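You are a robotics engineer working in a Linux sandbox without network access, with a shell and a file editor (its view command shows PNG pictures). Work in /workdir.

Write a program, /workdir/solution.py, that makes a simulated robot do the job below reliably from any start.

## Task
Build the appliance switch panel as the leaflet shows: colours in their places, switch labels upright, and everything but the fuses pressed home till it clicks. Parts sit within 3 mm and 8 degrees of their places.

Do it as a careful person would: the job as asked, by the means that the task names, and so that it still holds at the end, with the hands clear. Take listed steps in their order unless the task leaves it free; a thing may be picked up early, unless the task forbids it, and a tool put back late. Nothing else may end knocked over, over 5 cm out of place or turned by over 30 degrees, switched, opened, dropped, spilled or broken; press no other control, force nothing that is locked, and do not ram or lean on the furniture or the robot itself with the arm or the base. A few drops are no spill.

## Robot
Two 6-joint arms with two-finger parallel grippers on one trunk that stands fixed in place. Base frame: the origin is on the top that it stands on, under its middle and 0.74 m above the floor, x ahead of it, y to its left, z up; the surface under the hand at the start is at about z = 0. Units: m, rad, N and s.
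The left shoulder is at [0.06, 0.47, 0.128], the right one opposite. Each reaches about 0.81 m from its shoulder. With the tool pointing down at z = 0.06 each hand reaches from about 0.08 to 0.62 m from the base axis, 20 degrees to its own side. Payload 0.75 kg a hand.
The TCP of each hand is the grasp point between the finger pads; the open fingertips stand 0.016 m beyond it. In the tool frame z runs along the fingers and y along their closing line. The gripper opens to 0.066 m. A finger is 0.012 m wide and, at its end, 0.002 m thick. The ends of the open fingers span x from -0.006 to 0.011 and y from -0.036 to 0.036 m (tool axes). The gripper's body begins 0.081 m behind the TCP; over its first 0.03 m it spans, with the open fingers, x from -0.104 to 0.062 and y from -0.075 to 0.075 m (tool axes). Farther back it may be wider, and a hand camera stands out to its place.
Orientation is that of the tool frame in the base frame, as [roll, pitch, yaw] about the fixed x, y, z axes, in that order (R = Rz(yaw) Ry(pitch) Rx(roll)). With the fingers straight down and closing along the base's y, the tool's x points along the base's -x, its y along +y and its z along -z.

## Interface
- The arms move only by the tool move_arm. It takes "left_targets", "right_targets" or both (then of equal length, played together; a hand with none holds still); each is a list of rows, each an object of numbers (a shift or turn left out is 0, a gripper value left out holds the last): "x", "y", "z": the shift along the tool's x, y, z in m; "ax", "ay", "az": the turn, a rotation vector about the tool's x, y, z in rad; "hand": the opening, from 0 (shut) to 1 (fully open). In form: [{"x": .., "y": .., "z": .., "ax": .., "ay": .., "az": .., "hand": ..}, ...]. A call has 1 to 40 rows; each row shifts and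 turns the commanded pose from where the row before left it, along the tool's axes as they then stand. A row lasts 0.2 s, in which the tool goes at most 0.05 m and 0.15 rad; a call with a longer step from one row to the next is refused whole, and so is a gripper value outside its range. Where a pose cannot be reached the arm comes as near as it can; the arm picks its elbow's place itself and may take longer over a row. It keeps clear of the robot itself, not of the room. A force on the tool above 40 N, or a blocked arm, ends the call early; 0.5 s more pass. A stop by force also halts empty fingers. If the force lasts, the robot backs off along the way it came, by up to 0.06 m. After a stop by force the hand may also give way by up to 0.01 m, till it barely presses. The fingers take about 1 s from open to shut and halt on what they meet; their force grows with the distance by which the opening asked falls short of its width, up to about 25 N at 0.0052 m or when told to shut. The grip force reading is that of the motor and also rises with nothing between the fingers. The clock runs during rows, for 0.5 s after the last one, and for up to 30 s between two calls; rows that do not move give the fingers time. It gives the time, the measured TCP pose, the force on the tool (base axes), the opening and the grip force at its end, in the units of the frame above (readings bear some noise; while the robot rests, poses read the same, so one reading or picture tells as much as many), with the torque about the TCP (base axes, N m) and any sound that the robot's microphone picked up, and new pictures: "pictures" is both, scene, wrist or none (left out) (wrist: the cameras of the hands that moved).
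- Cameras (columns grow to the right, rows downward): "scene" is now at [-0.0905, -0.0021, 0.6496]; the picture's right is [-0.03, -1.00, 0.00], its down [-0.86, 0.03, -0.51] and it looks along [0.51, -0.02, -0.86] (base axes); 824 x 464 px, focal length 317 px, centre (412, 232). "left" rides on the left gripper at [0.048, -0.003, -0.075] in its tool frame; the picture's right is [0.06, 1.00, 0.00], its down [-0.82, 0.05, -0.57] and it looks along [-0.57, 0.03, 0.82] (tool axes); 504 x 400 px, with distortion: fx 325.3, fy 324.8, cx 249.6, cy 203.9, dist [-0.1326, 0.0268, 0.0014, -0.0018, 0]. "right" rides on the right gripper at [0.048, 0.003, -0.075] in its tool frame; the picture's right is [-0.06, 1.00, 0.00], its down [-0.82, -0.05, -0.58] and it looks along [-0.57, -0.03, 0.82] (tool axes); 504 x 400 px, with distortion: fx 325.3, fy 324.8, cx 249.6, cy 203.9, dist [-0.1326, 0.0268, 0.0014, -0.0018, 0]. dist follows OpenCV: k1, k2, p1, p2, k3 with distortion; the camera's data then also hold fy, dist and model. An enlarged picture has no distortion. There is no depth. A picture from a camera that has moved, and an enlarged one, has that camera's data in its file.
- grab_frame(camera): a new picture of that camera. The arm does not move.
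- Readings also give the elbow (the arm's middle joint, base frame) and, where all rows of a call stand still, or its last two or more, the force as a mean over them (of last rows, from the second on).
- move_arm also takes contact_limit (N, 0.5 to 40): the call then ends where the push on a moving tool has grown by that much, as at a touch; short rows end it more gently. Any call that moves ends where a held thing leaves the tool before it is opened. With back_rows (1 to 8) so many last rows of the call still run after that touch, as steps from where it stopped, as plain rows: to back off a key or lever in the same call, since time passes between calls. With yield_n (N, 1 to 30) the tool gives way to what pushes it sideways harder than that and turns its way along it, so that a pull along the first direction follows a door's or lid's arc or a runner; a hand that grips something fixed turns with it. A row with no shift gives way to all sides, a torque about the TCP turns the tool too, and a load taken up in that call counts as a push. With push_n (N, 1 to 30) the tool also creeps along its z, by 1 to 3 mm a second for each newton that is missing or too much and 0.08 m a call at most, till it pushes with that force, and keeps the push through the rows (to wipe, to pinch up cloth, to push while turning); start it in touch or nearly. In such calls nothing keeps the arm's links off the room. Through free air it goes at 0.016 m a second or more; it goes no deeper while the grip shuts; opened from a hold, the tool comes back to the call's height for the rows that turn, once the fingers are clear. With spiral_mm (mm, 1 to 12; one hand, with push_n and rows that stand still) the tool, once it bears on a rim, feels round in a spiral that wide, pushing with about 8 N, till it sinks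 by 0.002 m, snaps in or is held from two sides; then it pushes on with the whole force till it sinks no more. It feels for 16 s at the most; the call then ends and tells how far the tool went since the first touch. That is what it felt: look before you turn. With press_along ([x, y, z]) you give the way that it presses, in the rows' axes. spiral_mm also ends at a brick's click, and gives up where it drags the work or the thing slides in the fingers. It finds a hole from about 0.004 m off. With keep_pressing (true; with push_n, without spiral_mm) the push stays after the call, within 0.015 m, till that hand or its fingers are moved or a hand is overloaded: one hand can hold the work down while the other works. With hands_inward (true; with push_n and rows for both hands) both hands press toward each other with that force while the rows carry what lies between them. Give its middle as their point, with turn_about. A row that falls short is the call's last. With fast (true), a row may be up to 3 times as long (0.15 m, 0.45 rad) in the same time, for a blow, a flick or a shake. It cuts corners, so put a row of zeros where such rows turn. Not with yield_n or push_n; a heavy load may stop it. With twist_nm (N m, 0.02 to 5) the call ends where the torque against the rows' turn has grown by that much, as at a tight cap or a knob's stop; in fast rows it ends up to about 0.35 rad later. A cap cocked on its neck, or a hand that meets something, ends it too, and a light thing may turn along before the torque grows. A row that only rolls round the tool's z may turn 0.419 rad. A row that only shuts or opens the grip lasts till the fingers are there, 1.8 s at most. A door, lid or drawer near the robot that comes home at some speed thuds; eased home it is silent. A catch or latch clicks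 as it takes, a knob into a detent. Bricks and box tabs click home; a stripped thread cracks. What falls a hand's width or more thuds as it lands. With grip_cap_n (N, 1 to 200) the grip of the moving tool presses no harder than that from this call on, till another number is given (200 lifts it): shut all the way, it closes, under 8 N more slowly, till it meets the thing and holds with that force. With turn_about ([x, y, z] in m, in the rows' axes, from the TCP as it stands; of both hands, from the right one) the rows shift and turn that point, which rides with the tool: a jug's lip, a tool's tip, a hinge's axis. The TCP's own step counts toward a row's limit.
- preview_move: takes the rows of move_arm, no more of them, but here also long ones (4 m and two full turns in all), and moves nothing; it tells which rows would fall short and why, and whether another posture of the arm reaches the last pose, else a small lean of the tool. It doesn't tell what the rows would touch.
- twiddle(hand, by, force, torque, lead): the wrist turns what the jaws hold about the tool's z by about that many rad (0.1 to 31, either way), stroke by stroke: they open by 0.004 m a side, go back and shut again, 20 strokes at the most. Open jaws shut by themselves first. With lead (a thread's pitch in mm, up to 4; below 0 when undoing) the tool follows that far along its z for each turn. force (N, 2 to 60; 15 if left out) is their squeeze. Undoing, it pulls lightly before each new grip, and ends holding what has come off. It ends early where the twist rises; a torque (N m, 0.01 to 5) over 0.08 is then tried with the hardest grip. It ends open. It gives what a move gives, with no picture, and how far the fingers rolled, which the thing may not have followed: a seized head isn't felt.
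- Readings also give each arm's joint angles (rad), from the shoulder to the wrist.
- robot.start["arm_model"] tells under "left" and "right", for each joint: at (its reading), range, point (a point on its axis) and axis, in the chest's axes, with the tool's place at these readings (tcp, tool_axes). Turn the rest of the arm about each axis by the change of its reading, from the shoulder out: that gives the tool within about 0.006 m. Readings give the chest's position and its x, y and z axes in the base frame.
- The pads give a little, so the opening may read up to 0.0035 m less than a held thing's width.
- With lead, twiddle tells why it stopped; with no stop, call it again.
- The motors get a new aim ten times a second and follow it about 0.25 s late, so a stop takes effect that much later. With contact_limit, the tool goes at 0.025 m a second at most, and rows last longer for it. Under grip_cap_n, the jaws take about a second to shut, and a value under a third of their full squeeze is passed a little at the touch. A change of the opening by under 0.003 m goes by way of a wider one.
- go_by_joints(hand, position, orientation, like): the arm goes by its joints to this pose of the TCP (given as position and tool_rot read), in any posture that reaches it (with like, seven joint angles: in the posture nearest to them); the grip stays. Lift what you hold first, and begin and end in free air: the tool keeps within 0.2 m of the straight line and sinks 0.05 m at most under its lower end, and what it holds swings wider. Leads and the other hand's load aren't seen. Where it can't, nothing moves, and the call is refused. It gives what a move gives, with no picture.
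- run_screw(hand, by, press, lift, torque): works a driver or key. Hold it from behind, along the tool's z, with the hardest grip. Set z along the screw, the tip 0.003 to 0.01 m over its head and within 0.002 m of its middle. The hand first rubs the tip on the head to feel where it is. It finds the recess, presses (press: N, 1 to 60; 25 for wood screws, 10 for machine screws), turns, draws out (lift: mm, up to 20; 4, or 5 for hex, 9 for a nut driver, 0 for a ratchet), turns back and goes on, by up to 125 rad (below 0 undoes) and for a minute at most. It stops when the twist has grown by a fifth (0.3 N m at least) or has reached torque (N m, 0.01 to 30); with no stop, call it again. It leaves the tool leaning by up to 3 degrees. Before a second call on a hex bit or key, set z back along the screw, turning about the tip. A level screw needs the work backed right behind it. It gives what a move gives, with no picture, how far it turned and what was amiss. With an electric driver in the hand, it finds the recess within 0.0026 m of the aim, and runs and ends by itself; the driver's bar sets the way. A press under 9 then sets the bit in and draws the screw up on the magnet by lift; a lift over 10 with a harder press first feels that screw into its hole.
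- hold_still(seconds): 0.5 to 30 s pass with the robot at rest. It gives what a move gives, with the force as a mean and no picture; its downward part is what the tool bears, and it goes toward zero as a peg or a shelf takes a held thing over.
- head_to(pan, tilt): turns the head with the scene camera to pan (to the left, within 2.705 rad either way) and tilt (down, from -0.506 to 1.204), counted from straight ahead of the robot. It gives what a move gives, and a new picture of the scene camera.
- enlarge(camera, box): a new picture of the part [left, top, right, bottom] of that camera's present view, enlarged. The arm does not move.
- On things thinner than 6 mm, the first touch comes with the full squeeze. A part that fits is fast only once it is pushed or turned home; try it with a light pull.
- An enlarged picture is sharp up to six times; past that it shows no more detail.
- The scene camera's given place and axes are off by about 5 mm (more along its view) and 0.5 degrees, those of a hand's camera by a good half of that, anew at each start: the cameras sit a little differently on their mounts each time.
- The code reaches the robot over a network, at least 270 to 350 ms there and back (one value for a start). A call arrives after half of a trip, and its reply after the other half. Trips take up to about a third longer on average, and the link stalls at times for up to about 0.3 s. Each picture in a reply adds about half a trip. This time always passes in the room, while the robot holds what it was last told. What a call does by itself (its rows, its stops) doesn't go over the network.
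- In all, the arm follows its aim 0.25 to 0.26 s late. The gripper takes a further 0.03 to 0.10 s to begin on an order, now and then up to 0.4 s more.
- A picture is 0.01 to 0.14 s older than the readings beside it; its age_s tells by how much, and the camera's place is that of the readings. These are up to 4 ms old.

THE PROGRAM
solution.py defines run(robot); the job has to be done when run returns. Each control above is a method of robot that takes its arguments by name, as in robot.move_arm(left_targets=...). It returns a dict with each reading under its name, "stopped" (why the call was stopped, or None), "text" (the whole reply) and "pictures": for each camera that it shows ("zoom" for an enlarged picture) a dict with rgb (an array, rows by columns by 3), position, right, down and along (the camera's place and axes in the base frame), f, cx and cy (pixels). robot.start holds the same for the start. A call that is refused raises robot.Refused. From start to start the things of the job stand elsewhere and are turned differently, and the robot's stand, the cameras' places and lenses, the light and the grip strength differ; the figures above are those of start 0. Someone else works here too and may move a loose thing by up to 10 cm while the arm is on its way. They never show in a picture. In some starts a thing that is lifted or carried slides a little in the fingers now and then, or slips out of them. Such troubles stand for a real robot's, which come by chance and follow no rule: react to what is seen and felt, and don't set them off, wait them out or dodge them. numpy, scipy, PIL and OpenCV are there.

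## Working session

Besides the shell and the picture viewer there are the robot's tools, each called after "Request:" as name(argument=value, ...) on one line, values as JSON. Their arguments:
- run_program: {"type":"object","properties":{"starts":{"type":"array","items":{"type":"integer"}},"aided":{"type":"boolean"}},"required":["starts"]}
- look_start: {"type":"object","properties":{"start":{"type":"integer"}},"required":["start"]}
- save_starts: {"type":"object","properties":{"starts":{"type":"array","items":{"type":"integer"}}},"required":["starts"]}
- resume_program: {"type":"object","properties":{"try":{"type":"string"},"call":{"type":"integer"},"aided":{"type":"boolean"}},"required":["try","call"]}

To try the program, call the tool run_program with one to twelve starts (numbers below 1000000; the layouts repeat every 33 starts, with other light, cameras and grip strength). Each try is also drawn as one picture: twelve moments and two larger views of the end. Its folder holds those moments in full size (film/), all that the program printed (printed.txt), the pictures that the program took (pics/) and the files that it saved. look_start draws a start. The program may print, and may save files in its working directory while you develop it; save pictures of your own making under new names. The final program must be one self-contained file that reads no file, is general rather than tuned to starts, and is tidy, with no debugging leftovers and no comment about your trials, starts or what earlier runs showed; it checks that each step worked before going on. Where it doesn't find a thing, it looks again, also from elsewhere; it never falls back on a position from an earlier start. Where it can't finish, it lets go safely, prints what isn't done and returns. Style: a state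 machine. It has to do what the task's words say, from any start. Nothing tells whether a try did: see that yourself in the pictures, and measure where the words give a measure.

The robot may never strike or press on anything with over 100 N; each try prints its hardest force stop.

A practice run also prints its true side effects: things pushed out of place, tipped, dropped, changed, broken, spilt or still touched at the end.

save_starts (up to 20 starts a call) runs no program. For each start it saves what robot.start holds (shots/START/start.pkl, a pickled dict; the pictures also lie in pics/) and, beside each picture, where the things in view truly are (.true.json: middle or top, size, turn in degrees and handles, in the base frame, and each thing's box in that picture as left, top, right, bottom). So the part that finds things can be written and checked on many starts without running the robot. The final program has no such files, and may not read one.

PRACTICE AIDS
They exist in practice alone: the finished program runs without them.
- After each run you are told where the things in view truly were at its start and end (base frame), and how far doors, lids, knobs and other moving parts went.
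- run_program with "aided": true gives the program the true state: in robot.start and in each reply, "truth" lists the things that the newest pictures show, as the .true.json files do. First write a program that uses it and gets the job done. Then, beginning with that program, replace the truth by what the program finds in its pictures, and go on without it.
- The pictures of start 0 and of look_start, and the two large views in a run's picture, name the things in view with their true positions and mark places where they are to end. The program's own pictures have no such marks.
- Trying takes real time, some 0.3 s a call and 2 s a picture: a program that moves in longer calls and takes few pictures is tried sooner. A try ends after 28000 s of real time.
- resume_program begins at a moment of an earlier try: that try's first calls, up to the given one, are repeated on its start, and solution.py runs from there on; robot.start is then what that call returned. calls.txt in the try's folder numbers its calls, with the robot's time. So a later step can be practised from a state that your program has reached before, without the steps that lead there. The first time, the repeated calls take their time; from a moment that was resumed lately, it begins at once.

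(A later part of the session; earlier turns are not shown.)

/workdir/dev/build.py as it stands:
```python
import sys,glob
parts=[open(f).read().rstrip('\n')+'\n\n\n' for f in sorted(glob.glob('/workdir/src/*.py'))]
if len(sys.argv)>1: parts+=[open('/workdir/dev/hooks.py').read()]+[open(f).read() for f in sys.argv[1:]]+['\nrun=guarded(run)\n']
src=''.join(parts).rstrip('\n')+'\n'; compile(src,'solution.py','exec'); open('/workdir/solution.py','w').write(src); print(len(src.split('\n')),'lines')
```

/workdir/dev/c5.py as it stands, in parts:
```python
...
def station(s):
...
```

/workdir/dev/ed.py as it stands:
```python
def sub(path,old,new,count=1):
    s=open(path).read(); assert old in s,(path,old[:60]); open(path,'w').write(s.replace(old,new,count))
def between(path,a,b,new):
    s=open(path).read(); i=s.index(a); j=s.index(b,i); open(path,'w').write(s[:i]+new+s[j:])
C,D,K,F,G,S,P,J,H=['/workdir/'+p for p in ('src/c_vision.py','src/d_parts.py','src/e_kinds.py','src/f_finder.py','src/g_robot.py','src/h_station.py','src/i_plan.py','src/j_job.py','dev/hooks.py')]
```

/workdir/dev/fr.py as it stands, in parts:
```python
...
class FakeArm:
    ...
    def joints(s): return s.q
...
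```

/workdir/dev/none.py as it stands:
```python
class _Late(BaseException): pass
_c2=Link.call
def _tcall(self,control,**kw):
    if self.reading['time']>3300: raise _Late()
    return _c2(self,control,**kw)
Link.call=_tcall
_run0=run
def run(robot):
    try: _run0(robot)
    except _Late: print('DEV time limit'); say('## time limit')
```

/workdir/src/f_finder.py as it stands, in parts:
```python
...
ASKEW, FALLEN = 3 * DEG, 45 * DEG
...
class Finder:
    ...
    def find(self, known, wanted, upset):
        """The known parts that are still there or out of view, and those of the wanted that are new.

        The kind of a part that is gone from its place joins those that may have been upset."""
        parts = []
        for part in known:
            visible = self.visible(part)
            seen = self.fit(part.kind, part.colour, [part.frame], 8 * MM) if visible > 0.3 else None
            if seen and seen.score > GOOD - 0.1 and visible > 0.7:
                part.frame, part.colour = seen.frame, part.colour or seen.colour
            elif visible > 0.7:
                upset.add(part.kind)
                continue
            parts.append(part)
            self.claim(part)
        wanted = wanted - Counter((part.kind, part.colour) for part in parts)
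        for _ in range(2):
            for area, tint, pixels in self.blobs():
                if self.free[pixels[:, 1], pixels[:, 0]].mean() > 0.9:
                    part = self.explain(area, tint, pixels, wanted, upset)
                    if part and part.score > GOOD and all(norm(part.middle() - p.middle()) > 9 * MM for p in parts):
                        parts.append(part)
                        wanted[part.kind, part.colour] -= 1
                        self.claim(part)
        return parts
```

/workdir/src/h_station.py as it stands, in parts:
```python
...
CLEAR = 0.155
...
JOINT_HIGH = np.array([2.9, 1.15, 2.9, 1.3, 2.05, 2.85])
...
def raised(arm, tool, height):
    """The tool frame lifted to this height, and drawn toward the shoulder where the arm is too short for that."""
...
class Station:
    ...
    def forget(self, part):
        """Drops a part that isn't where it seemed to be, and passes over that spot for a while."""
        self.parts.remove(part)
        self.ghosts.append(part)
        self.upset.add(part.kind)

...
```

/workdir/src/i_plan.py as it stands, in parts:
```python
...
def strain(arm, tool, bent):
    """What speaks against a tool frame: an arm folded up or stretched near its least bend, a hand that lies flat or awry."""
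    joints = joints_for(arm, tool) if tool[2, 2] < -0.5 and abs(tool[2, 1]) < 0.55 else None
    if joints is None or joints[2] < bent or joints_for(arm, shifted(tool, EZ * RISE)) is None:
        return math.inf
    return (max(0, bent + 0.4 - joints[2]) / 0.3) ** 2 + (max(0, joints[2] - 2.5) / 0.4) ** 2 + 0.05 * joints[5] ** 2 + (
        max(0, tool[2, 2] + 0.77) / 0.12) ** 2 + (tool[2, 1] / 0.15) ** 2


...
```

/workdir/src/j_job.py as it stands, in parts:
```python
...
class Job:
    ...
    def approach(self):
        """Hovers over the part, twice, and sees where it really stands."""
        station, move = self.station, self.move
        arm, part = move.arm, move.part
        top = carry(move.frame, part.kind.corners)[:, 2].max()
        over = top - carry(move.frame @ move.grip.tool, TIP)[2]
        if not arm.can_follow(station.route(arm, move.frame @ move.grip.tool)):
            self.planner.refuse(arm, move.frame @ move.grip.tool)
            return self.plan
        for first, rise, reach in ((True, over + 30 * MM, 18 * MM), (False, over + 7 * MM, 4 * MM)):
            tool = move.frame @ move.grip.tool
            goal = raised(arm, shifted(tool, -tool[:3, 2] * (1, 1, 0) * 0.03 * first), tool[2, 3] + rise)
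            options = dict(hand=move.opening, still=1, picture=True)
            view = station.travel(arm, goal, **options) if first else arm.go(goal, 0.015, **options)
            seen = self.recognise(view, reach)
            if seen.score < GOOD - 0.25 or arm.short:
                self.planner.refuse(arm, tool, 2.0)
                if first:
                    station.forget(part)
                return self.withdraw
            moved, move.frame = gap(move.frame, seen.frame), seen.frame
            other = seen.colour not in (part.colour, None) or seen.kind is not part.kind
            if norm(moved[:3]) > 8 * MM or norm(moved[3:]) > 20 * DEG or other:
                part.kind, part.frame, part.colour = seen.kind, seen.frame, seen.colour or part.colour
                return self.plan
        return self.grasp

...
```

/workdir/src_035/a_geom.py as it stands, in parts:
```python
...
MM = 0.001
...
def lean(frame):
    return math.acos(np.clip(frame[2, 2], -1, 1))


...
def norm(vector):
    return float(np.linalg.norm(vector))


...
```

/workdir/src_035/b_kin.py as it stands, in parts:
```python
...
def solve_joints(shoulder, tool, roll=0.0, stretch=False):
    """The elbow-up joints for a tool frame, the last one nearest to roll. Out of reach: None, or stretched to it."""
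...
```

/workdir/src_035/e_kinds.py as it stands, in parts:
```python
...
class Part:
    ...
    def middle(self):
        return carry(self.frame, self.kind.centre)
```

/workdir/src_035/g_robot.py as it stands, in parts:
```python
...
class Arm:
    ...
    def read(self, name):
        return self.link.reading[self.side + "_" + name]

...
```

```bash
cd /workdir; for d in runs/036*; do echo "== $d"; grep -hE "## (DROPPED|RECOVERED|FAILED|EXC)|askew \[\(" $d/log.txt | cut -c1-150 | awk '!(/askew/ && prev ~ /askew/){print} {prev=$0}' | sed 's/ for place .//; s/\.0//g'; done | head -220
```

```text
== runs/036_start132
[46] ## DROPPED brown fuse [ 533. -232.  157.] t 191
[60] ## RECOVERED brown fuse t 239
[78] ## DROPPED green switch [414. 231. 156.] t 285
[86]    askew [('switch', 'green', 80, '0.77', [441, 182, 14])]
[112] ## RECOVERED green switch t 412
[130] ## DROPPED green barrel [187. 100. 155.] t 456
[138]    askew [('barrel', 'green', 78, '0.85', [151, 87, 11])]
[173] ## RECOVERED green barrel t 566
[191] ## DROPPED black cap [ 212. -102.  158.] t 610
[212] ## RECOVERED black cap t 658
[229] ## DROPPED yellow switch [174. 347. 153.] t 692
[240] ## RECOVERED yellow switch t 714
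[258] ## DROPPED black cap [ 402. -324.  156.] t 754
[269] ## RECOVERED black cap t 777
[286] ## DROPPED yellow barrel [331. 128.  73.] t 815
[297] ## RECOVERED yellow barrel t 840
[314] ## DROPPED red fuse [ 545. -425.  138.] t 876
== runs/036_start133
[45] ## DROPPED blue barrel [450. 104. 156.] t 189
[56] ## RECOVERED blue barrel t 214
[73] ## DROPPED black fuse [ 365. -308.  155.] t 252
[83] ## FAILED black fuse t 274
[92] ## DROPPED blue switch [ 545. -138.  150.] t 294
[103] ## RECOVERED blue switch t 319
[120] ## DROPPED black cap [ 540. -195.  122.] t 357
[131] ## RECOVERED black cap t 378
[148] ## DROPPED black cap [ 441. -420.  154.] t 411
[159] ## RECOVERED black cap t 433
[177] ## DROPPED yellow switch [455. 176. 153.] t 471
[188] ## RECOVERED yellow switch t 494
[205] ## DROPPED red fuse [ 411. -393.  154.] t 530
[215] ## FAILED red fuse t 552
[224] ## DROPPED yellow barrel [469. -10.  99.] t 572
[232]    askew [('barrel', 'yellow', 80, '0.85', [507, -12, 11])]
[285] ## RECOVERED yellow barrel t 738
== runs/036_start135
[49] ## DROPPED blue barrel [457.  58. 155.] t 205
[57]    askew [('barrel', 'blue', 79, '0.75', [420, 215, 9])]
[85] ## RECOVERED blue barrel t 296
[102] ## DROPPED black cap [ 512. -399.  156.] t 335
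[113] ## RECOVERED black cap t 355
[133] ## DROPPED blue switch [469.  44. 156.] t 394
[141]    askew [('switch', 'blue', 81, '0.75', [437, 269, 19])]
[154] ## FAILED blue switch t 463
[164] ## DROPPED black fuse [437. -80.  67.] t 484
[175] ## RECOVERED black fuse t 510
[195] ## DROPPED green barrel [207.  14. 150.] t 553
[203]    askew [('barrel', 'green', 78, '0.86', [172, 19, 11])]
[231] ## RECOVERED green barrel t 644
[251] ## DROPPED green switch [476. -56. 153.] t 688
[262] ## RECOVERED green switch t 721
[281] ## DROPPED black cap [ 478. -189.  156.] t 762
[292] ## RECOVERED black cap t 786
[309] ## DROPPED brown fuse [ 515. -242.  156.] t 825
[322] ## RECOVERED brown fuse t 861
== runs/036_start137
[46] ## DROPPED black cap [ 494. -212.  123.] t 185
[57] ## RECOVERED black cap t 209
[74] ## DROPPED brown fuse [ 191. -262.  152.] t 247
[82]    askew [('fuse', 'brown', 90, '0.84', [221, -278, 6])]
[86] ## RECOVERED brown fuse t 275
[94]    askew [('fuse', 'brown', 90, '0.84', [221, -278, 6])]
[105] ## DROPPED green switch [611. 165. 155.] t 317
[113]    askew [('fuse', 'brown', 90, '0.84', [220, -277, 7]), ('switch', 'green', 87, '0.79', [440, 213, 11])]
[126] ## FAILED green switch t 375
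[135] ## DROPPED green barrel [263.  64. 155.] t 401
[143]    askew [('fuse', 'brown', 90, '0.84', [220, -277, 8]), ('barrel', 'green', 73, '0.75', [173, -9, 14])]
[171] ## RECOVERED green barrel t 495
[179]    askew [('fuse', 'brown', 90, '0.84', [219, -276, 9])]
[189] ## DROPPED black cap [ 494. -217.  150.] t 535
[197]    askew [('fuse', 'brown', 90, '0.84', [219, -276, 10])]
[200] ## RECOVERED black cap t 557
[208]    askew [('fuse', 'brown', 91, '0.84', [219, -276, 10])]
[217] ## DROPPED red fuse [ 505. -166.  153.] t 595
[225]    askew [('fuse', 'brown', 91, '0.84', [218, -276, 11]), ('fuse', 'red', 90, '0.84', [521, -191, 5])]
[255] ## RECOVERED red fuse t 704
[263]    askew [('fuse', 'brown', 91, '0.84', [218, -275, 12])]
[274] ## DROPPED yellow barrel [365. 337. 136.] t 743
[282]    askew [('fuse', 'brown', 91, '0.84', [218, -275, 12]), ('barrel', 'yellow', 80, '0.74', [405, 315, 11])]
[295] ## FAILED yellow barrel t 786
[305] ## DROPPED yellow switch [252. 141. 154.] t 818
[313]    askew [('fuse', 'brown', 91, '0.84', [217, -275, 13]), ('switch', 'yellow', 72, '0.71', [395, 308, 24])]
[315] ## FAILED yellow switch t 848
== runs/036_start139
[45] ## DROPPED red fuse [ 392. -175.  135.] t 182
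[53]    askew [('fuse', 'red', 90, '0.85', [360, -148, 6])]
[80] ## RECOVERED red fuse t 274
[98] ## DROPPED yellow barrel [222.  40.  76.] t 315
[106]    askew [('barrel', 'yellow', 77, '0.86', [196, 44, 11])]
[135] ## RECOVERED yellow barrel t 412
[152] ## DROPPED black cap [ 396. -162.  157.] t 452
[163] ## RECOVERED black cap t 474
[200] ## DROPPED yellow switch [485.  37.  96.] t 549
[208]    askew [('switch', 'yellow', 86, '0.89', [452, 73, 15])]
[211] ## FAILED yellow switch t 592
[221] ## DROPPED brown fuse [ 431. -193.  158.] t 620
[229]    askew [('fuse', 'brown', 90, '0.89', [420, -125, 6])]
[232] ## RECOVERED brown fuse t 642
[240]    askew [('fuse', 'brown', 90, '0.89', [420, -125, 6])]
[249] ## DROPPED green switch [223.  99.  71.] t 676
[257]    askew [('fuse', 'brown', 90, '0.89', [420, -125, 7])]
[260] ## RECOVERED green switch t 701
[268]    askew [('fuse', 'brown', 90, '0.89', [419, -124, 7])]
[277] ## DROPPED black cap [ 454. -190.  157.] t 741
[285]    askew [('fuse', 'brown', 90, '0.89', [419, -124, 8]), ('fuse', 'black', 89, '0.81', [566, -317, 6])]
[288] ## RECOVERED black cap t 765
[296]    askew [('fuse', 'brown', 90, '0.89', [418, -124, 8]), ('fuse', 'black', 88, '0.81', [565, -317, 6])]
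[306] ## DROPPED green barrel [448. 408. 134.] t 801
[314]    askew [('fuse', 'brown', 90, '0.89', [418, -124, 9]), ('fuse', 'black', 88, '0.81', [565, -317, 7]), ('barrel', 'green', 77, '0.8
== runs/036_start141
[46] ## DROPPED black cap [ 607. -492.  160.] t 188
[57] ## RECOVERED black cap t 210
[76] ## DROPPED brown fuse [ 546. -362.  150.] t 247
[84]    askew [('fuse', 'brown', 91, '0.74', [534, -328, 5])]
[87] ## RECOVERED brown fuse t 269
[95]    askew [('fuse', 'brown', 90, '0.74', [533, -328, 6])]
[105] ## DROPPED green barrel [494. 127. 159.] t 306
[113]    askew [('fuse', 'brown', 90, '0.74', [532, -327, 7]), ('barrel', 'green', 79, '0.73', [643, 180, 11])]
[168] ## RECOVERED green barrel t 477
[176]    askew [('fuse', 'brown', 90, '0.74', [531, -327, 8])]
[186] ## DROPPED green switch [310. 337. 153.] t 519
[194]    askew [('fuse', 'brown', 90, '0.74', [530, -326, 9]), ('switch', 'green', 175, '0.73', [388, 278, 17])]
[249] ## RECOVERED green switch t 761
[258]    askew [('fuse', 'brown', 90, '0.74', [529, -326, 10])]
[268] ## DROPPED orange switch [473. 118. 150.] t 828
[276]    askew [('fuse', 'brown', 90, '0.74', [528, -325, 11]), ('switch', 'orange', 81, '0.78', [433, 166, 10])]
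== runs/036_start143
[46] ## DROPPED black cap [ 352. -363.  153.] t 193
[54]    askew [('cap', 'black', 89, '0.92', [336, -562, 8])]
[57] ## RECOVERED black cap t 215
[65]    askew [('cap', 'black', 89, '0.92', [338, -565, 5])]
[74] ## DROPPED brown fuse [ 253. -259.  155.] t 252
[82]    askew [('cap', 'black', 89, '0.92', [340, -566, 3]), ('fuse', 'brown', 90, '0.87', [210, -242, 6]), ('fuse', 'brown', 90, '0.79', 
[117] ## RECOVERED brown fuse t 368
[125]    askew [('cap', 'black', 89, '0.92', [341, -569, 1]), ('fuse', 'brown', 90, '0.79', [307, -243, 6])]
[134] ## DROPPED orange barrel [344. 147. 150.] t 407
[142]    askew [('cap', 'black', 89, '0.92', [342, -569, -0]), ('fuse', 'brown', 90, '0.79', [307, -243, 6])]
[145] ## RECOVERED orange barrel t 430
[153]    askew [('cap', 'black', 89, '0.92', [342, -570, -0]), ('fuse', 'brown', 90, '0.79', [307, -243, 6])]
[162] ## DROPPED orange switch [315. 338. 155.] t 466
[170]    askew [('cap', 'black', 89, '0.92', [342, -570, -1]), ('fuse', 'brown', 90, '0.79', [306, -242, 7]), ('switch', 'orange', 80, '0.
[201] ## RECOVERED orange switch t 616
[210]    askew [('cap', 'black', 89, '0.92', [342, -570, -1]), ('fuse', 'brown', 90, '0.79', [306, -242, 7])]
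[221] ## DROPPED brown fuse [ 95.  89. 110.] t 665
[229]    askew [('cap', 'black', 89, '0.92', [342, -570, -1]), ('fuse', 'brown', 90, '0.79', [306, -242, 7])]
[233] ## RECOVERED brown fuse t 696
[241]    askew [('cap', 'black', 89, '0.92', [342, -570, -1]), ('fuse', 'brown', 90, '0.79', [306, -242, 7])]
[255] ## DROPPED green switch [349.  41.  75.] t 742
[263]    askew [('cap', 'black', 89, '0.92', [342, -570, -1]), ('fuse', 'brown', 90, '0.79', [306, -242, 8])]
[267] ## RECOVERED green switch t 770
[275]    askew [('cap', 'black', 89, '0.92', [342, -570, -1]), ('fuse', 'brown', 90, '0.79', [306, -242, 8])]
[284] ## DROPPED black cap [ 184. -284.  140.] t 808
[292]    askew [('cap', 'black', 89, '0.92', [342, -570, -1]), ('fuse', 'brown', 90, '0.79', [306, -242, 8])]
[295] ## RECOVERED black cap t 828
[303]    askew [('cap', 'black', 89, '0.92', [342, -570, -1]), ('fuse', 'brown', 90, '0.79', [306, -242, 8])]
[313] ## DROPPED green barrel [174. 245. 151.] t 866
[322]    askew [('cap', 'black', 89, '0.92', [342, -570, -1]), ('fuse', 'brown', 90, '0.79', [305, -242, 8])]
== runs/036_start145
[45] ## DROPPED blue switch [365. -30. 155.] t 210
[56] ## RECOVERED blue switch t 244
[73] ## DROPPED black cap [  71. -127.  155.] t 285
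[84] ## RECOVERED black cap t 311
[101] ## DROPPED blue barrel [384. 225. 156.] t 349
[109]    askew [('barrel', 'blue', 79, '0.85', [373, 251, 11])]
[138] ## RECOVERED blue barrel t 444
[155] ## DROPPED black fuse [ 407. -324.  154.] t 482
[163]    askew [('fuse', 'black', 90, '0.85', [392, -339, 6])]
[177] ## FAILED black fuse t 542
[188] ## DROPPED yellow barrel [428. 102. 113.] t 571
[196]    askew [('barrel', 'yellow', 79, '0.83', [425, 102, 11])]
[224] ## RECOVERED yellow barrel t 668
[241] ## DROPPED red fuse [ 392. -148.  157.] t 708
[249]    askew [('fuse', 'black', 90, '0.84', [392, -339, 6]), ('fuse', 'red', 91, '0.87', [361, -123, 5])]
== runs/036_start146
[46] ## DROPPED orange barrel [449. 229. 140.] t 191
[54]    askew [('barrel', 'orange', 77, '0.81', [421, 176, 12])]
[82] ## RECOVERED orange barrel t 286
[99] ## DROPPED brown fuse [ 452. -256.  154.] t 327
[107]    askew [('fuse', 'brown', 90, '0.86', [493, -251, 6])]
[110] ## RECOVERED brown fuse t 352
[118]    askew [('fuse', 'brown', 90, '0.86', [493, -251, 6])]
[128] ## DROPPED black cap [ 176. -154.  153.] t 394
[136]    askew [('fuse', 'brown', 90, '0.86', [493, -251, 6])]
[140] ## RECOVERED black cap t 426
[149]    askew [('fuse', 'brown', 90, '0.86', [492, -251, 6])]
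[158] ## DROPPED orange switch [509. 224. 155.] t 469
[166]    askew [('fuse', 'brown', 90, '0.86', [492, -251, 7]), ('switch', 'orange', 82, '0.86', [587, -38, 17])]
[169] ## FAILED orange switch t 510
[179] ## DROPPED green switch [445. 278. 156.] t 540
[187]    askew [('fuse', 'brown', 90, '0.86', [492, -251, 7]), ('switch', 'green', 82, '0.77', [507, 207, 15])]
[216] ## RECOVERED green switch t 674
[225]    askew [('fuse', 'brown', 90, '0.86', [491, -250, 8])]
[236] ## DROPPED black cap [ 520. -360.  152.] t 720
[244]    askew [('fuse', 'brown', 90, '0.86', [491, -250, 8])]
[247] ## RECOVERED black cap t 744
[255]    askew [('fuse', 'brown', 90, '0.86', [491, -250, 8])]
[274] ## DROPPED green barrel [236. 150. 111.] t 806
[282]    askew [('fuse', 'brown', 90, '0.86', [490, -250, 9]), ('barrel', 'green', 78, '0.87', [213, 170, 11])]
== runs/036_start148
[47] ## DROPPED yellow switch [143. 147. 156.] t 202
[57] ## FAILED yellow switch t 228
[67] ## DROPPED yellow barrel [400. 293. 154.] t 257
[100] ## RECOVERED yellow barrel t 338
[117] ## DROPPED black cap [ 394. -357.  154.] t 377
[128] ## RECOVERED black cap t 401
[145] ## DROPPED red fuse [ 553. -194.  117.] t 440
[153]    askew [('fuse', 'red', 89, '0.85', [560, -231, 6])]
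[217] ## RECOVERED red fuse t 646
[234] ## DROPPED black cap [ 382. -248.  149.] t 686
[245] ## RECOVERED black cap t 710
[263] ## DROPPED brown fuse [ 390. -405.  155.] t 746
[271]    askew [('fuse', 'brown', 91, '0.74', [405, -451, 5])]
[274] ## RECOVERED brown fuse t 771
[282]    askew [('fuse', 'brown', 91, '0.74', [404, -450, 6])]
[291] ## DROPPED orange switch [204. 309. 154.] t 808
[299]    askew [('fuse', 'brown', 90, '0.74', [404, -450, 6]), ('switch', 'orange', 173, '0.81', [160, 251, 16])]
== runs/036_start150
[47] ## DROPPED blue switch [344. 207. 157.] t 194
[55]    askew [('switch', 'blue', 81, '0.78', [103, 238, 15])]
```

```bash
cd /workdir; for d in runs/036_start15[01]; do echo "== $d"; grep -hE "## (DROPPED|RECOVERED|FAILED|EXC)" $d/log.txt | cut -c1-80| sed 's/ for place .//; s/\.0//g' | tr '\n' ';'; done; echo; s(){ echo "== $1"; awk -v a=$2 -v b=$3 '{n=substr($1,2)+0} n>=a&&n<=b' runs/036_start$1/log.txt | grep -vE "askew|audit|creep" | cut -c1-170; }; s 135 141 154; s 137 113 126; s 137 282 295; s 139 208 211; s 145 163 177; s 146 166 169; s 148 49 57
```

```text
== runs/036_start150
[47] ## DROPPED blue switch [344. 207. 157.] t 194;[83] ## RECOVERED blue switch t 334;[101] ## DROPPED blue barrel [335. 436. 153.] t 376;[138] ## RECOVERED blue barrel t 468;[155] ## DROPPED black cap [ 408. -183.  155.] t 509;[166] ## RECOVERED black cap t 535;[185] ## DROPPED black fuse [ 394. -135.   74.] t 575;[196] ## RECOVERED black fuse t 600;[213] ## DROPPED yellow switch [455. -77.  70.] t 638;[269] ## FAILED yellow switch t 832;[281] ## DROPPED yellow barrel [220. 304. 150.] t 866;== runs/036_start151
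[47] ## DROPPED red fuse [ 545. -161.  155.] t 197;[81] ## RECOVERED red fuse t 288;[98] ## DROPPED yellow barrel [458. 200. 154.] t 328;[157] ## RECOVERED yellow barrel t 496;[174] ## DROPPED yellow switch [ 506. -312.  156.] t 536;[185] ## RECOVERED yellow switch t 559;[202] ## DROPPED black cap [ 505. -244.  155.] t 600;[213] ## RECOVERED black cap t 626;[230] ## DROPPED black cap [ 468. -210.  156.] t 666;[241] ## RECOVERED black cap t 688;[259] ## DROPPED black fuse [ 306. -475.  154.] t 722;[270] ## RECOVERED black fuse t 749;[290] ## DROPPED blue switch [127. 124. 157.] t 796;
== 135
[141] survey > plan 20 parts, missing [], clutter [[686.0, -625.0]] (9s)
[141] plan > approach == blue switch -> bench [ 0.1 -0.2] | left tilt -31 yaw -37>-30 open 37 cost 8.1 at [422. 281.  16.] elb 0.99 0.94 (7s)
[143]    !! left hand out of reach, approached as far as the arm can: row 24 (row 24: joint 5 at its end (1 is at the shoulder); short by 0.008 m and 0.017 rad)
[143]   fit switch blue 0.85 [-3.6  1.3 -2.4  0.3  0.4  0.5]
[143]   fit switch blue 0.89 [-2.9  1.1 -2.4 -0.2 -1.5  0.5]
[143]   fit switch blue 0.85 [  0.4  13.1  -2.6  -0.2  -0.6 -36.7]
[143]   fit switch blue 0.89 [-37.9  12.9  -2.5  -3.2  -0.  143.2]
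[143]   fit switch blue 0.71 [ -6.2   4.   -1.9   1.8   3.2 -36.7]
[143] approach > withdraw  (10s)
[144]    !! left hand out of reach, approached as far as the arm can: row 2 (row 2: joint 5 at its end (1 is at the shoulder); short by 0.006 m and 0.0 rad)
[152] survey > search_ 19 parts, missing [('switch', 'blue')], clutter [[686.0, -625.0]] 
[153]   fit switch green 0.83 [-0.4  1.8  0.3  0.1 -0.   0.4]
[153]   fit fuse black 0.80 [ 0.1 -0.3  0.1  0.   0.   0.4]
[154]   fit cap black 0.92 [ 0.7  1.5 -0.3  0.  -0.  -0.1]
[154]   fit fuse black 0.89 [ 0.1  0.6  0.   0.   0.  -0. ]
[154] search > plan 19 parts, missing [('switch', 'blue')], clutter [[686.0, -625.0]] 
[154] plan > search_  
[154] ## FAILED blue switch for place 2 t 463
[154] plan > approach == black fuse -> black fuse for place 2 | right tilt 5 yaw 1>45 open 25 cost 0.0 at [438. -78.   0.] elb 1.10 1.31 
== 137
[113] survey > plan 20 parts, missing [], clutter [[680.0, -623.0]] (10s)
[113] plan > approach == green switch -> bench [0.1 0.1] | left tilt 47 yaw 94>150 open 47 cost 8.3 at [439. 233.  11.] elb 0.82 2.20 
[114]    !! left hand would fall short: row 13, 14 (row 13: joint 5 at its end (1 is at the shoulder); short by 0.004 m and 0.017 rad; another posture of the arm reaches 
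[115]    !! left hand out of reach, approached as far as the arm can: row 26 (row 26: joint 5 at its end (1 is at the shoulder); short by 0.008 m and 0.017 rad)
[115]   fit switch green 0.00 [-0.  0.  0.  0.  0.  0.]
[115]   fit switch green 0.00 [-0.  0.  0.  0.  0.  0.]
[115] approach > withdraw  
[116]    !! left hand out of reach, approached as far as the arm can: row 2 (row 2: joint 5 at its end (1 is at the shoulder); short by 0.006 m and 0.0 rad)
[124] survey > search_ 19 parts, missing [('switch', 'green')], clutter [[680.0, -623.0]] 
[125]   fit switch blue 0.75 [-0.5  3.5  0.2 -0.  -0.  -2. ]
[126]   fit cap black 0.93 [ 1.2  0.4 -0.2  0.  -0.   0.2]
[126]   fit fuse red 0.90 [1.1 0.1 0.1 0.  0.  0.1]
[126] search > plan 19 parts, missing [('switch', 'green')], clutter [[680.0, -623.0]] 
[126] plan > search_  
[126] ## FAILED green switch for place 3 t 375
[126] plan > approach == green barrel -> green barrel for place 3 | right tilt 25 yaw 90>44 open 36 cost 1.1 at [125. 180.   0.] elb 0.84 1.85 
== 137
[282] survey > plan 18 parts, missing [], clutter [[680.0, -623.0], [433.0, 211.0], [500.0, -229.0]] 
[282] plan > approach == yellow barrel -> bench [0.1 0.1] | left tilt -40 yaw -27>-120 open 36 cost 5.4 at [387. 325.   9.] elb 1.20 2.38 
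[284]    !! left hand out of reach, approached as far as the arm can: row 20 (row 20: joint 5 at its end (1 is at the shoulder); short by 0.012 m and 0.035 rad)
[284]   fit barrel yellow 0.81 [ 0.5 -2.1 -1.1 -0.5 -1.1 -0.9]
[284]   fit barrel yellow 0.36 [12.1 -6.4 -0.  -0.  -0.  -0. ]
[284]   fit barrel yellow 0.34 [12.6 -7.1 -0.9 -1.7 -5.3  0.1]
[284]   fit barrel yellow 0.81 [  2.6   7.2  -1.2  -0.3  -0.7 -28.4]
[284]   fit barrel yellow 0.47 [11.1 -5.5  0.5 -2.9 -1.8 -1. ]
[284] approach > withdraw  
[285]    !! left hand out of reach, approached as far as the arm can: row 2 (row 2: joint 5 at its end (1 is at the shoulder); short by 0.006 m and 0.0 rad)
[293] survey > search_ 17 parts, missing [('barrel', 'yellow')], clutter [[680.0, -623.0], [433.0, 211.0], [500.0, -229.0]] 
[294]   fit switch blue 0.74 [-2.1  4.9  1.  -0.   0.1 -2.3]
[295] search > plan 17 parts, missing [('barrel', 'yellow')], clutter [[680.0, -623.0], [433.0, 211.0], [500.0, -229.0]] 
[295] plan > search_  
[295] ## FAILED yellow barrel for place 4 t 786
[295] plan > approach == yellow switch -> bench [0.1 0.1] | left tilt -6 yaw 131>-90 open 47 cost 3.7 at [396. 257.   0.] elb 1.94 1.87 
== 139
[208] survey > plan 20 parts, missing [], clutter [[676.0, -548.0]] (10s)
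[208] plan > search_  
[211] search > plan 19 parts, missing [('switch', 'yellow')], clutter [[676.0, -548.0]] 
[211] plan > search_  
[211] ## FAILED yellow switch for place 4 t 592
[211] plan > approach == brown fuse -> brown fuse for place 3 | right tilt 15 yaw 0>60 open 25 cost 0.2 at [ 316. -496.    1.] elb 2.54 1.21 
== 145
[163] survey > plan 20 parts, missing [], clutter [[625.0, -548.0], [710.0, 414.0], [634.0, -679.0]] 
[163] plan > approach == black fuse -> bench [ 0.1 -0.2] | right tilt 50 yaw -130>150 open 25 cost 9.6 at [ 380. -354.    6.] elb 1.31 2.13 
[165]    !! right hand out of reach, approached as far as the arm can: row 29 (row 29: joint 5 at its end (1 is at the shoulder); short by 0.006 m and 0.017 rad)
[165]   fit fuse black 0.00 [-0. -0.  0.  0.  0.  0.]
[165]   fit fuse black 0.00 [-0. -0. -0.  0.  0.  0.]
[165]   fit fuse black 0.00 [-0. -0. -0.  0.  0.  0.]
[165] approach > withdraw  
[166]    !! right hand out of reach, approached as far as the arm can: row 2 (row 2: joint 5 at its end (1 is at the shoulder); short by 0.006 m and 0.0 rad)
[174] survey > plan 20 parts, missing [], clutter [[625.0, -548.0], [710.0, 414.0], [634.0, -679.0]] 
[174] plan > search_  
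[175]   fit switch yellow 0.75 [ 0.8 -1.4  0.3 -0.1 -0.2 -0.7]
[175]   fit barrel yellow 0.82 [ 0.3 -0.9 -0.1  0.  -0.  -0.3]
[175]   fit fuse brown 0.87 [ 0.4 -0.8  0.1 -0.   0.  -0.1]
[175]   fit switch blue 0.72 [-0.1 -1.8  0.1 -0.1  0.1  2. ]
[177]   fit fuse brown 0.74 [-0.1  0.  -0.2  0.  -0.  -0. ]
[177]   fit switch blue 0.61 [-0.3  2.2 -0.2  0.1  0.1 -3.3]
[177] search > plan 19 parts, missing [('fuse', 'black')], clutter [[625.0, -548.0], [710.0, 414.0], [634.0, -679.0]] 
[177] plan > search_  
[177] ## FAILED black fuse for place 2 t 542
[177] plan > approach == yellow barrel -> yellow barrel for place 4 | left tilt 15 yaw -45>-74 open 36 cost 0.2 at [427. 103.   0.] elb 1.51 1.22 
== 146
[166] survey > plan 20 parts, missing [], clutter [[676.0, -548.0]] (10s)
[166] plan > search_  
[167]   fit switch yellow 0.74 [-0.2 -0.1 -0.8 -0.1 -0.1 -0.9]
[169]   fit switch yellow 0.77 [ 1.3  1.9 -0.3 -0.  -0.1 -0. ]
[169] search > plan 19 parts, missing [('switch', 'orange')], clutter [[676.0, -548.0]] 
[169] plan > search_  
[169] ## FAILED orange switch for place 1 t 510
[169] plan > approach == green switch -> green switch for place 3 | left tilt 10 yaw 119>-90 open 47 cost 0.4 at [445. 376.   0.] elb 1.73 1.19 
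== 148
[55] survey > search_ 19 parts, missing [('switch', 'yellow')], clutter [[690.0, -627.0]] 
[56]   fit switch green 0.76 [ 0.6  1.9 -0.1  0.1 -0.1  0.5]
[56]   fit switch blue 0.72 [ 0.5  1.2 -0.   0.1 -0.1 -0.4]
[57]   fit fuse brown 0.82 [ 0.4  0.5  0.1  0.  -0.  -0.1]
[57]   fit fuse black 0.80 [ 0.2 -0.2 -0.1  0.  -0.  -0.1]
[57]   fit switch blue 0.77 [-0.2  0.5 -0.3  0.1 -0.1  0.6]
[57] search > plan 19 parts, missing [('switch', 'yellow')], clutter [[690.0, -627.0]] 
[57] plan > search_  
[57] ## FAILED yellow switch for place 4 t 228
[57] plan > approach == yellow barrel -> bench [ 0.1 -0.1] | left tilt 5 yaw -30>-90 open 36 cost 3.0 at [400. 306.   0.] elb 1.98 1.09 
```

```bash
cd /workdir; s(){ echo "== $1"; awk -v a=$2 -v b=$3 '{n=substr($1,2)+0} n>=a&&n<=b' runs/036_start$1/log.txt | grep -vE "audit|creep|  fit |learn|withdraw > |survey >" | cut -c1-165; }; s 150 213 269; s 148 153 217; s 133 232 285; s 141 268 290;  s 141 113 168; grep -h "heard\|stopped" runs/036*/log.txt | cut -d' ' -f5- | cut -c1-70 | sed 's/[0-9]\+/N/g' | sort | uniq -c | sort -rn | head
```

```text
== 150
[213] ## DROPPED yellow switch for place 4 [455. -77.  70.] t 638
[221]    askew []
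[221] plan > approach == yellow switch -> yellow switch for place 4 | right tilt -0 yaw -99>90 open 40 cost 1.3 at [457. -70.   0.] elb 0.87 1.27 
[223] approach > withdraw  (11s)
[231]    askew [('switch', 'yellow', 93, '0.66', [515.0, -68.0, 15.0])]
[231] plan > approach == yellow switch -> bench [ 0.1 -0.1] | right tilt 17 yaw 14>45 open 35 cost 6.7 at [495. -73.  21.] elb 0.97 2.12 
[234] approach > grasp  (26s)
[239] grasp > set_down opening 18.8 held [ 1.8 -0.1  1.5 -0.   0.1  0.5] 
[245] set_down > withdraw  
[254]    askew [('switch', 'yellow', 81, '0.66', [95.0, -60.0, 20.0])]
[254] plan > approach == yellow switch -> bench [ 0.1 -0.1] | right tilt -46 yaw 47>60 open 37 cost 5.5 at [ 81. -74.  17.] elb 1.02 2.23 
[255]    !! right hand would fall short: row 15, 16, 17, 18 (row 15: joint 5 at its end (1 is at the shoulder); short by 0.022 m and 0.052 rad; another posture of th
[256]    !! right hand out of reach, approached as far as the arm can: row 27 (row 27: joint 5 at its end (1 is at the shoulder); short by 0.024 m and 0.052 rad)
[257] approach > withdraw  (9s)
[258]    !! right hand out of reach, approached as far as the arm can: row 2 (row 2: joint 5 at its end (1 is at the shoulder); short by 0.007 m and 0.0 rad)
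[266]    askew []
[269] search > plan 20 parts, missing [('switch', 'yellow')], clutter [[683.0, -546.0]] 
[269] plan > search_  
[269] ## FAILED yellow switch for place 4 t 832
[269] plan > approach == yellow barrel -> yellow barrel for place 4 | left tilt 25 yaw -105>-60 open 36 cost 1.0 at [224. 307.   0.] elb 2.57 1.14 
== 148
[153]    askew [('fuse', 'red', 89, '0.85', [560.0, -231.0, 6.0])]
[153] plan > approach == red fuse -> bench [0.1 0.1] | right tilt 19 yaw -73>135 open 25 cost 10.9 at [ 565. -249.    6.] elb 0.88 0.85 
[155] approach > withdraw  
[163]    askew [('fuse', 'red', 89, '0.82', [550.0, -172.0, 6.0])]
[163] plan > approach == red fuse -> bench [0.1 0.1] | right tilt 21 yaw 108>135 open 25 cost 11.4 at [ 556. -191.    6.] elb 0.94 0.95 
[167] approach > grasp  
[171] grasp > set_down opening 8.7 held [ 0.1 -0.2  0.5 -0.1  0.2 -0.5] 
[178] set_down > withdraw  
[188]    askew [('fuse', 'red', 91, '0.82', [98.0, 134.0, 4.0])]
[188] plan > approach == red fuse -> bench [0.1 0.1] | left tilt -36 yaw 135>-135 open 25 cost 11.4 at [112. 121.   6.] elb 2.50 2.12 
[192] approach > grasp  
[196] grasp > set_down opening 8.8 held [-1.  -0.   0.7  0.1  0.1 -0.2] 
[203] set_down > withdraw  
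[213]    askew []
[213] plan > approach == red fuse -> red fuse for place 4 | right tilt 5 yaw 75>45 open 25 cost 0.0 at [126.  61.   0.] elb 1.19 1.56 
[217] approach > grasp  
[217] ## RECOVERED red fuse for place 4 t 646
== 133
[232]    askew [('barrel', 'yellow', 80, '0.85', [507.0, -12.0, 11.0])]
[232] plan > approach == yellow barrel -> bench [ 0.1 -0.1] | left tilt 30 yaw -43>-135 open 33 cost 4.6 at [492.   1.   9.] elb 1.07 1.47 
[236] approach > grasp  
[241] grasp > set_down opening 16.7 held [-3.1  0.1  0.7  0.1 -0.7  0.4] 
[248] set_down > withdraw  
[258]    askew [('barrel', 'yellow', 77, '0.85', [116.0, -72.0, 9.0])]
[258] plan > approach == yellow barrel -> bench [0.1 0. ] | right tilt -42 yaw -138>90 open 36 cost 5.0 at [131. -59.   9.] elb 2.29 1.97 
[262] approach > grasp  
[266] grasp > set_down opening 19.9 held [-0.  -0.5  0.2  0.4  0.9 -0.5] 
[272] set_down > withdraw  
[281]    askew []
[281] plan > approach == yellow barrel -> yellow barrel for place 4 | right tilt 5 yaw 75>45 open 36 cost 0.0 at [148.  15.   0.] elb 1.45 1.57 
[285] approach > grasp  
[285] ## RECOVERED yellow barrel for place 4 t 738
[285] ## time limit
== 141
[268]    !! heard: thud
[268] ## DROPPED orange switch for place 1 [473. 118. 150.] t 828
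[276]    askew [('fuse', 'brown', 90, '0.74', [528.0, -325.0, 11.0]), ('switch', 'orange', 81, '0.78', [433.0, 166.0, 10.0])]
[276] plan > approach == orange switch -> bench [0.2 0.2] | left tilt 31 yaw 54>-90 open 40 cost 11.9 at [444. 182.  10.] elb 1.37 1.39 (7s)
[279] approach > grasp  (25s)
[280] ## time limit
== 141
[113]    askew [('fuse', 'brown', 90, '0.74', [532.0, -327.0, 7.0]), ('barrel', 'green', 79, '0.73', [643.0, 180.0, 11.0])]
[113] plan > approach == green barrel -> bench [ 0.1 -0.1] | left tilt 31 yaw 16>-135 open 33 cost 5.0 at [623. 175.   9.] elb 0.86 1.44 
[116] approach > grasp  
[121] grasp > set_down opening 16.4 held [-2.7  0.  -2.7  0.   0.4  0. ] 
[128] set_down > withdraw  
[138]    askew [('fuse', 'brown', 90, '0.74', [532.0, -327.0, 7.0]), ('barrel', 'green', 80, '0.73', [131.0, -78.0, 9.0])]
[138] plan > approach == green barrel -> bench [ 0.1 -0.1] | right tilt -40 yaw -134>105 open 36 cost 5.3 at [145. -63.   9.] elb 2.34 2.33 
[142] approach > grasp  
[149] grasp > set_down opening 20.2 held [ 0.2  0.4 -0.5 -0.4  1.1  0.7] 
[155] set_down > withdraw  
[165]    askew [('fuse', 'brown', 90, '0.74', [531.0, -327.0, 8.0])]
[165] plan > approach == green barrel -> green barrel for place 3 | right tilt 5 yaw 75>45 open 36 cost 0.0 at [132. -75.   0.] elb 1.88 1.24 
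[168] approach > grasp  
[168] ## RECOVERED green barrel for place 3 t 477
     62 !! heard: thud
```

```bash
cd /workdir; cat > /tmp/e.py <<'EOF'
exec(open('/workdir/dev/ed.py').read())
sub(P,"""        return math.inf
    return (max(0, bent""","""        return math.inf
    if joints[4] > 1.5 and solve_joints(arm.shoulder, raised(arm, tool, CLEAR), stretch=True)[4] > JOINT_HIGH[4] - 0.05:
        return math.inf
    return (max(0, bent""")
sub(J,"""                if first:
                    station.forget(part)""","""                if first and not arm.short:
                    station.forget(part)""")
sub(F,"""                part.frame, part.colour = seen.frame, part.colour or seen.colour
""","""                still = lean(part.frame) > ASKEW and norm(seen.middle() - part.middle()) < 3 * MM
                part.frame, part.colour = part.frame if still else seen.frame, part.colour or seen.colour
""")
EOF
python3 /tmp/e.py; timeout 500 python3 -u dev/ly3.py 2>&1 | tail -22 | cut -c1-250; python3 - <<'EOF'
import pickle,glob,numpy as np
# how near the wrist's end ordinary runs came
for d in sorted(glob.glob('/workdir/runs/035*')):
    L=pickle.load(open(d+'/log.pkl','rb')); q=np.array([e[s+'_joint angles'] for e in L if 'left_position' in e for s in('left','right')])
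    print(d[-8:],q[:,5].min().round(2),q[:,5].max().round(2),end='; ')
EOF
```

```text
switch r2 y0: r bench L82 w20 -8>-8 c4.9 2s | l bench L0 w22 42>-40 c5.7 1s | r slot L0 w32 -5>-5 c0.3 0s
switch r2 y90: r bench L82 w20 -28>-28 c4.7 2s | l bench L0 w22 42>-40 c5.7 1s | r slot L0 w32 -5>-5 c0.3 0s
switch r2 y180: r bench L0 w22 -42>40 c7.9 0s | r slot L0 w32 -5>-5 c0.3 0s
switch r6 y0: r bench L84 w32 17>17 c5.9 2s | r bench L0 w32 38>-45 c6.4 0s | r slot L0 w32 -5>-5 c0.0 0s
switch r6 y90: r bench L0 w32 -44>40 c7.7 0s | r slot L0 w32 -5>-5 c0.0 0s
switch r6 y180: r bench L0 w32 44>-40 c5.6 0s | r slot L0 w32 -5>-5 c0.0 0s
switch r-1 y30: r bench L84 w32 40>-56 c20.5 2s | r bench L0 w32 -33>50 c11.7 5s | r slot L0 w32 -5>-5 c0.1 0s
barrel r2 y0: r bench L80 w18 10>10 c4.7 2s | r bench L0 w21 40>-40 c5.4 0s | r slot L0 w21 -5>-5 c0.0 0s
barrel r2 y90: r bench L0 w21 41>-40 c9.5 2s | r slot L0 w21 -5>-5 c0.0 1s
barrel r2 y180: r bench L0 w21 -45>35 c7.0 1s | r slot L0 w21 -5>-5 c0.0 1s
barrel r-1 y30: r bench L80 w18 50>-51 c8.6 2s | l bench L0 w21 40>-40 c5.3 1s | r slot L0 w21 -5>-5 c0.0 0s
fuse r2 y0: r bench L90 w10 0>0 c10.3 2s | l bench L0 w10 40>-50 c9.3 2s | r slot L0 w10 -5>-5 c0.0 1s
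fuse r2 y90: r bench L90 w10 -20>-20 c10.3 2s | l bench L0 w10 40>-50 c9.3 2s | r slot L0 w10 -5>-5 c0.0 0s
fuse r2 y180: r bench L0 w10 -40>50 c11.3 2s | r slot L0 w10 -5>-5 c0.0 0s
cap r2 y0: r bench L90 w22 -20>-20 c7.4 2s | l bench L0 w22 40>-50 c8.0 2s | r slot L0 w22 -5>-5 c0.0 0s
cap r2 y90: r bench L0 w22 42>-50 c12.9 1s | r slot L0 w22 -5>-5 c0.0 1s
cap r2 y180: r bench L0 w22 -40>50 c12.5 2s | r slot L0 w22 -5>-5 c0.0 0s
cap r-1 y30: r bench L90 w22 -50>40 c9.5 2s | l bench L0 w22 40>-50 c8.0 1s | r slot L0 w22 -5>-5 c0.0 0s
start100 0.31 1.85; start101 0.33 1.88; start107 0.4 2.19; start108 0.37 1.87; start111 0.57 1.79; start113 0.39 1.78; start116 0.37 1.9; start118 0.36 1.91; _start71 0.57 1.88; _start73 0.32 1.83; _start81 0.51 1.87; _start84 0.34 1.84; 
```

```bash
cd /workdir; python3 dev/build.py dev/none.py; timeout 500 python3 dev/mock.py 2>&1 | tail -12 | cut -c1-400
```

```text
2560 lines
2 1 p:yok37/0 p:yok37/0 p:yok37/0
6 1 p:yok-37/0 p:yok-37/0 p:swi-37/-45 p:swi-37/-15 p:swi-37/15 p:yok-37/0 p:swi-37/-45 p:swi-37/45
10 1 p:yok37/0 p:yok37/0 p:bar37/-45 p:bar37/-15 p:bar37/15 p:yok37/0 p:bar37/-45 p:bar37/45
12 1 p:cov37/0 p:cov37/0 p:bar37/15 p:bar37/-15
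20 1 p:cov37/0 l:cap37/15 p:cap37/15 l:cap37/-15 p:cap37/-15 p:cov37/0 l:cap37/-45 p:cap37/-45 l:cap37/15 p:cap37/15 l:cap37/-15 p:cap37/-15 l:cap37/45 p:cap37/45 p:cov37/0 l:cap37/-45 p:cap37/-45 l:cap37/15 p:cap37/15 l:cap37/-15 p:cap37/-15 l:cap37/45 p:cap37/45 p:cov-37/0 l:swi-37/15 p:swi-37/15 l:swi-37/-15 p:swi-37/-15 p:cov37/0 l:cap37/-45 p:cap37/-45 l:cap37/15 p:cap37/15 l:cap37/-15 p:cap3
```

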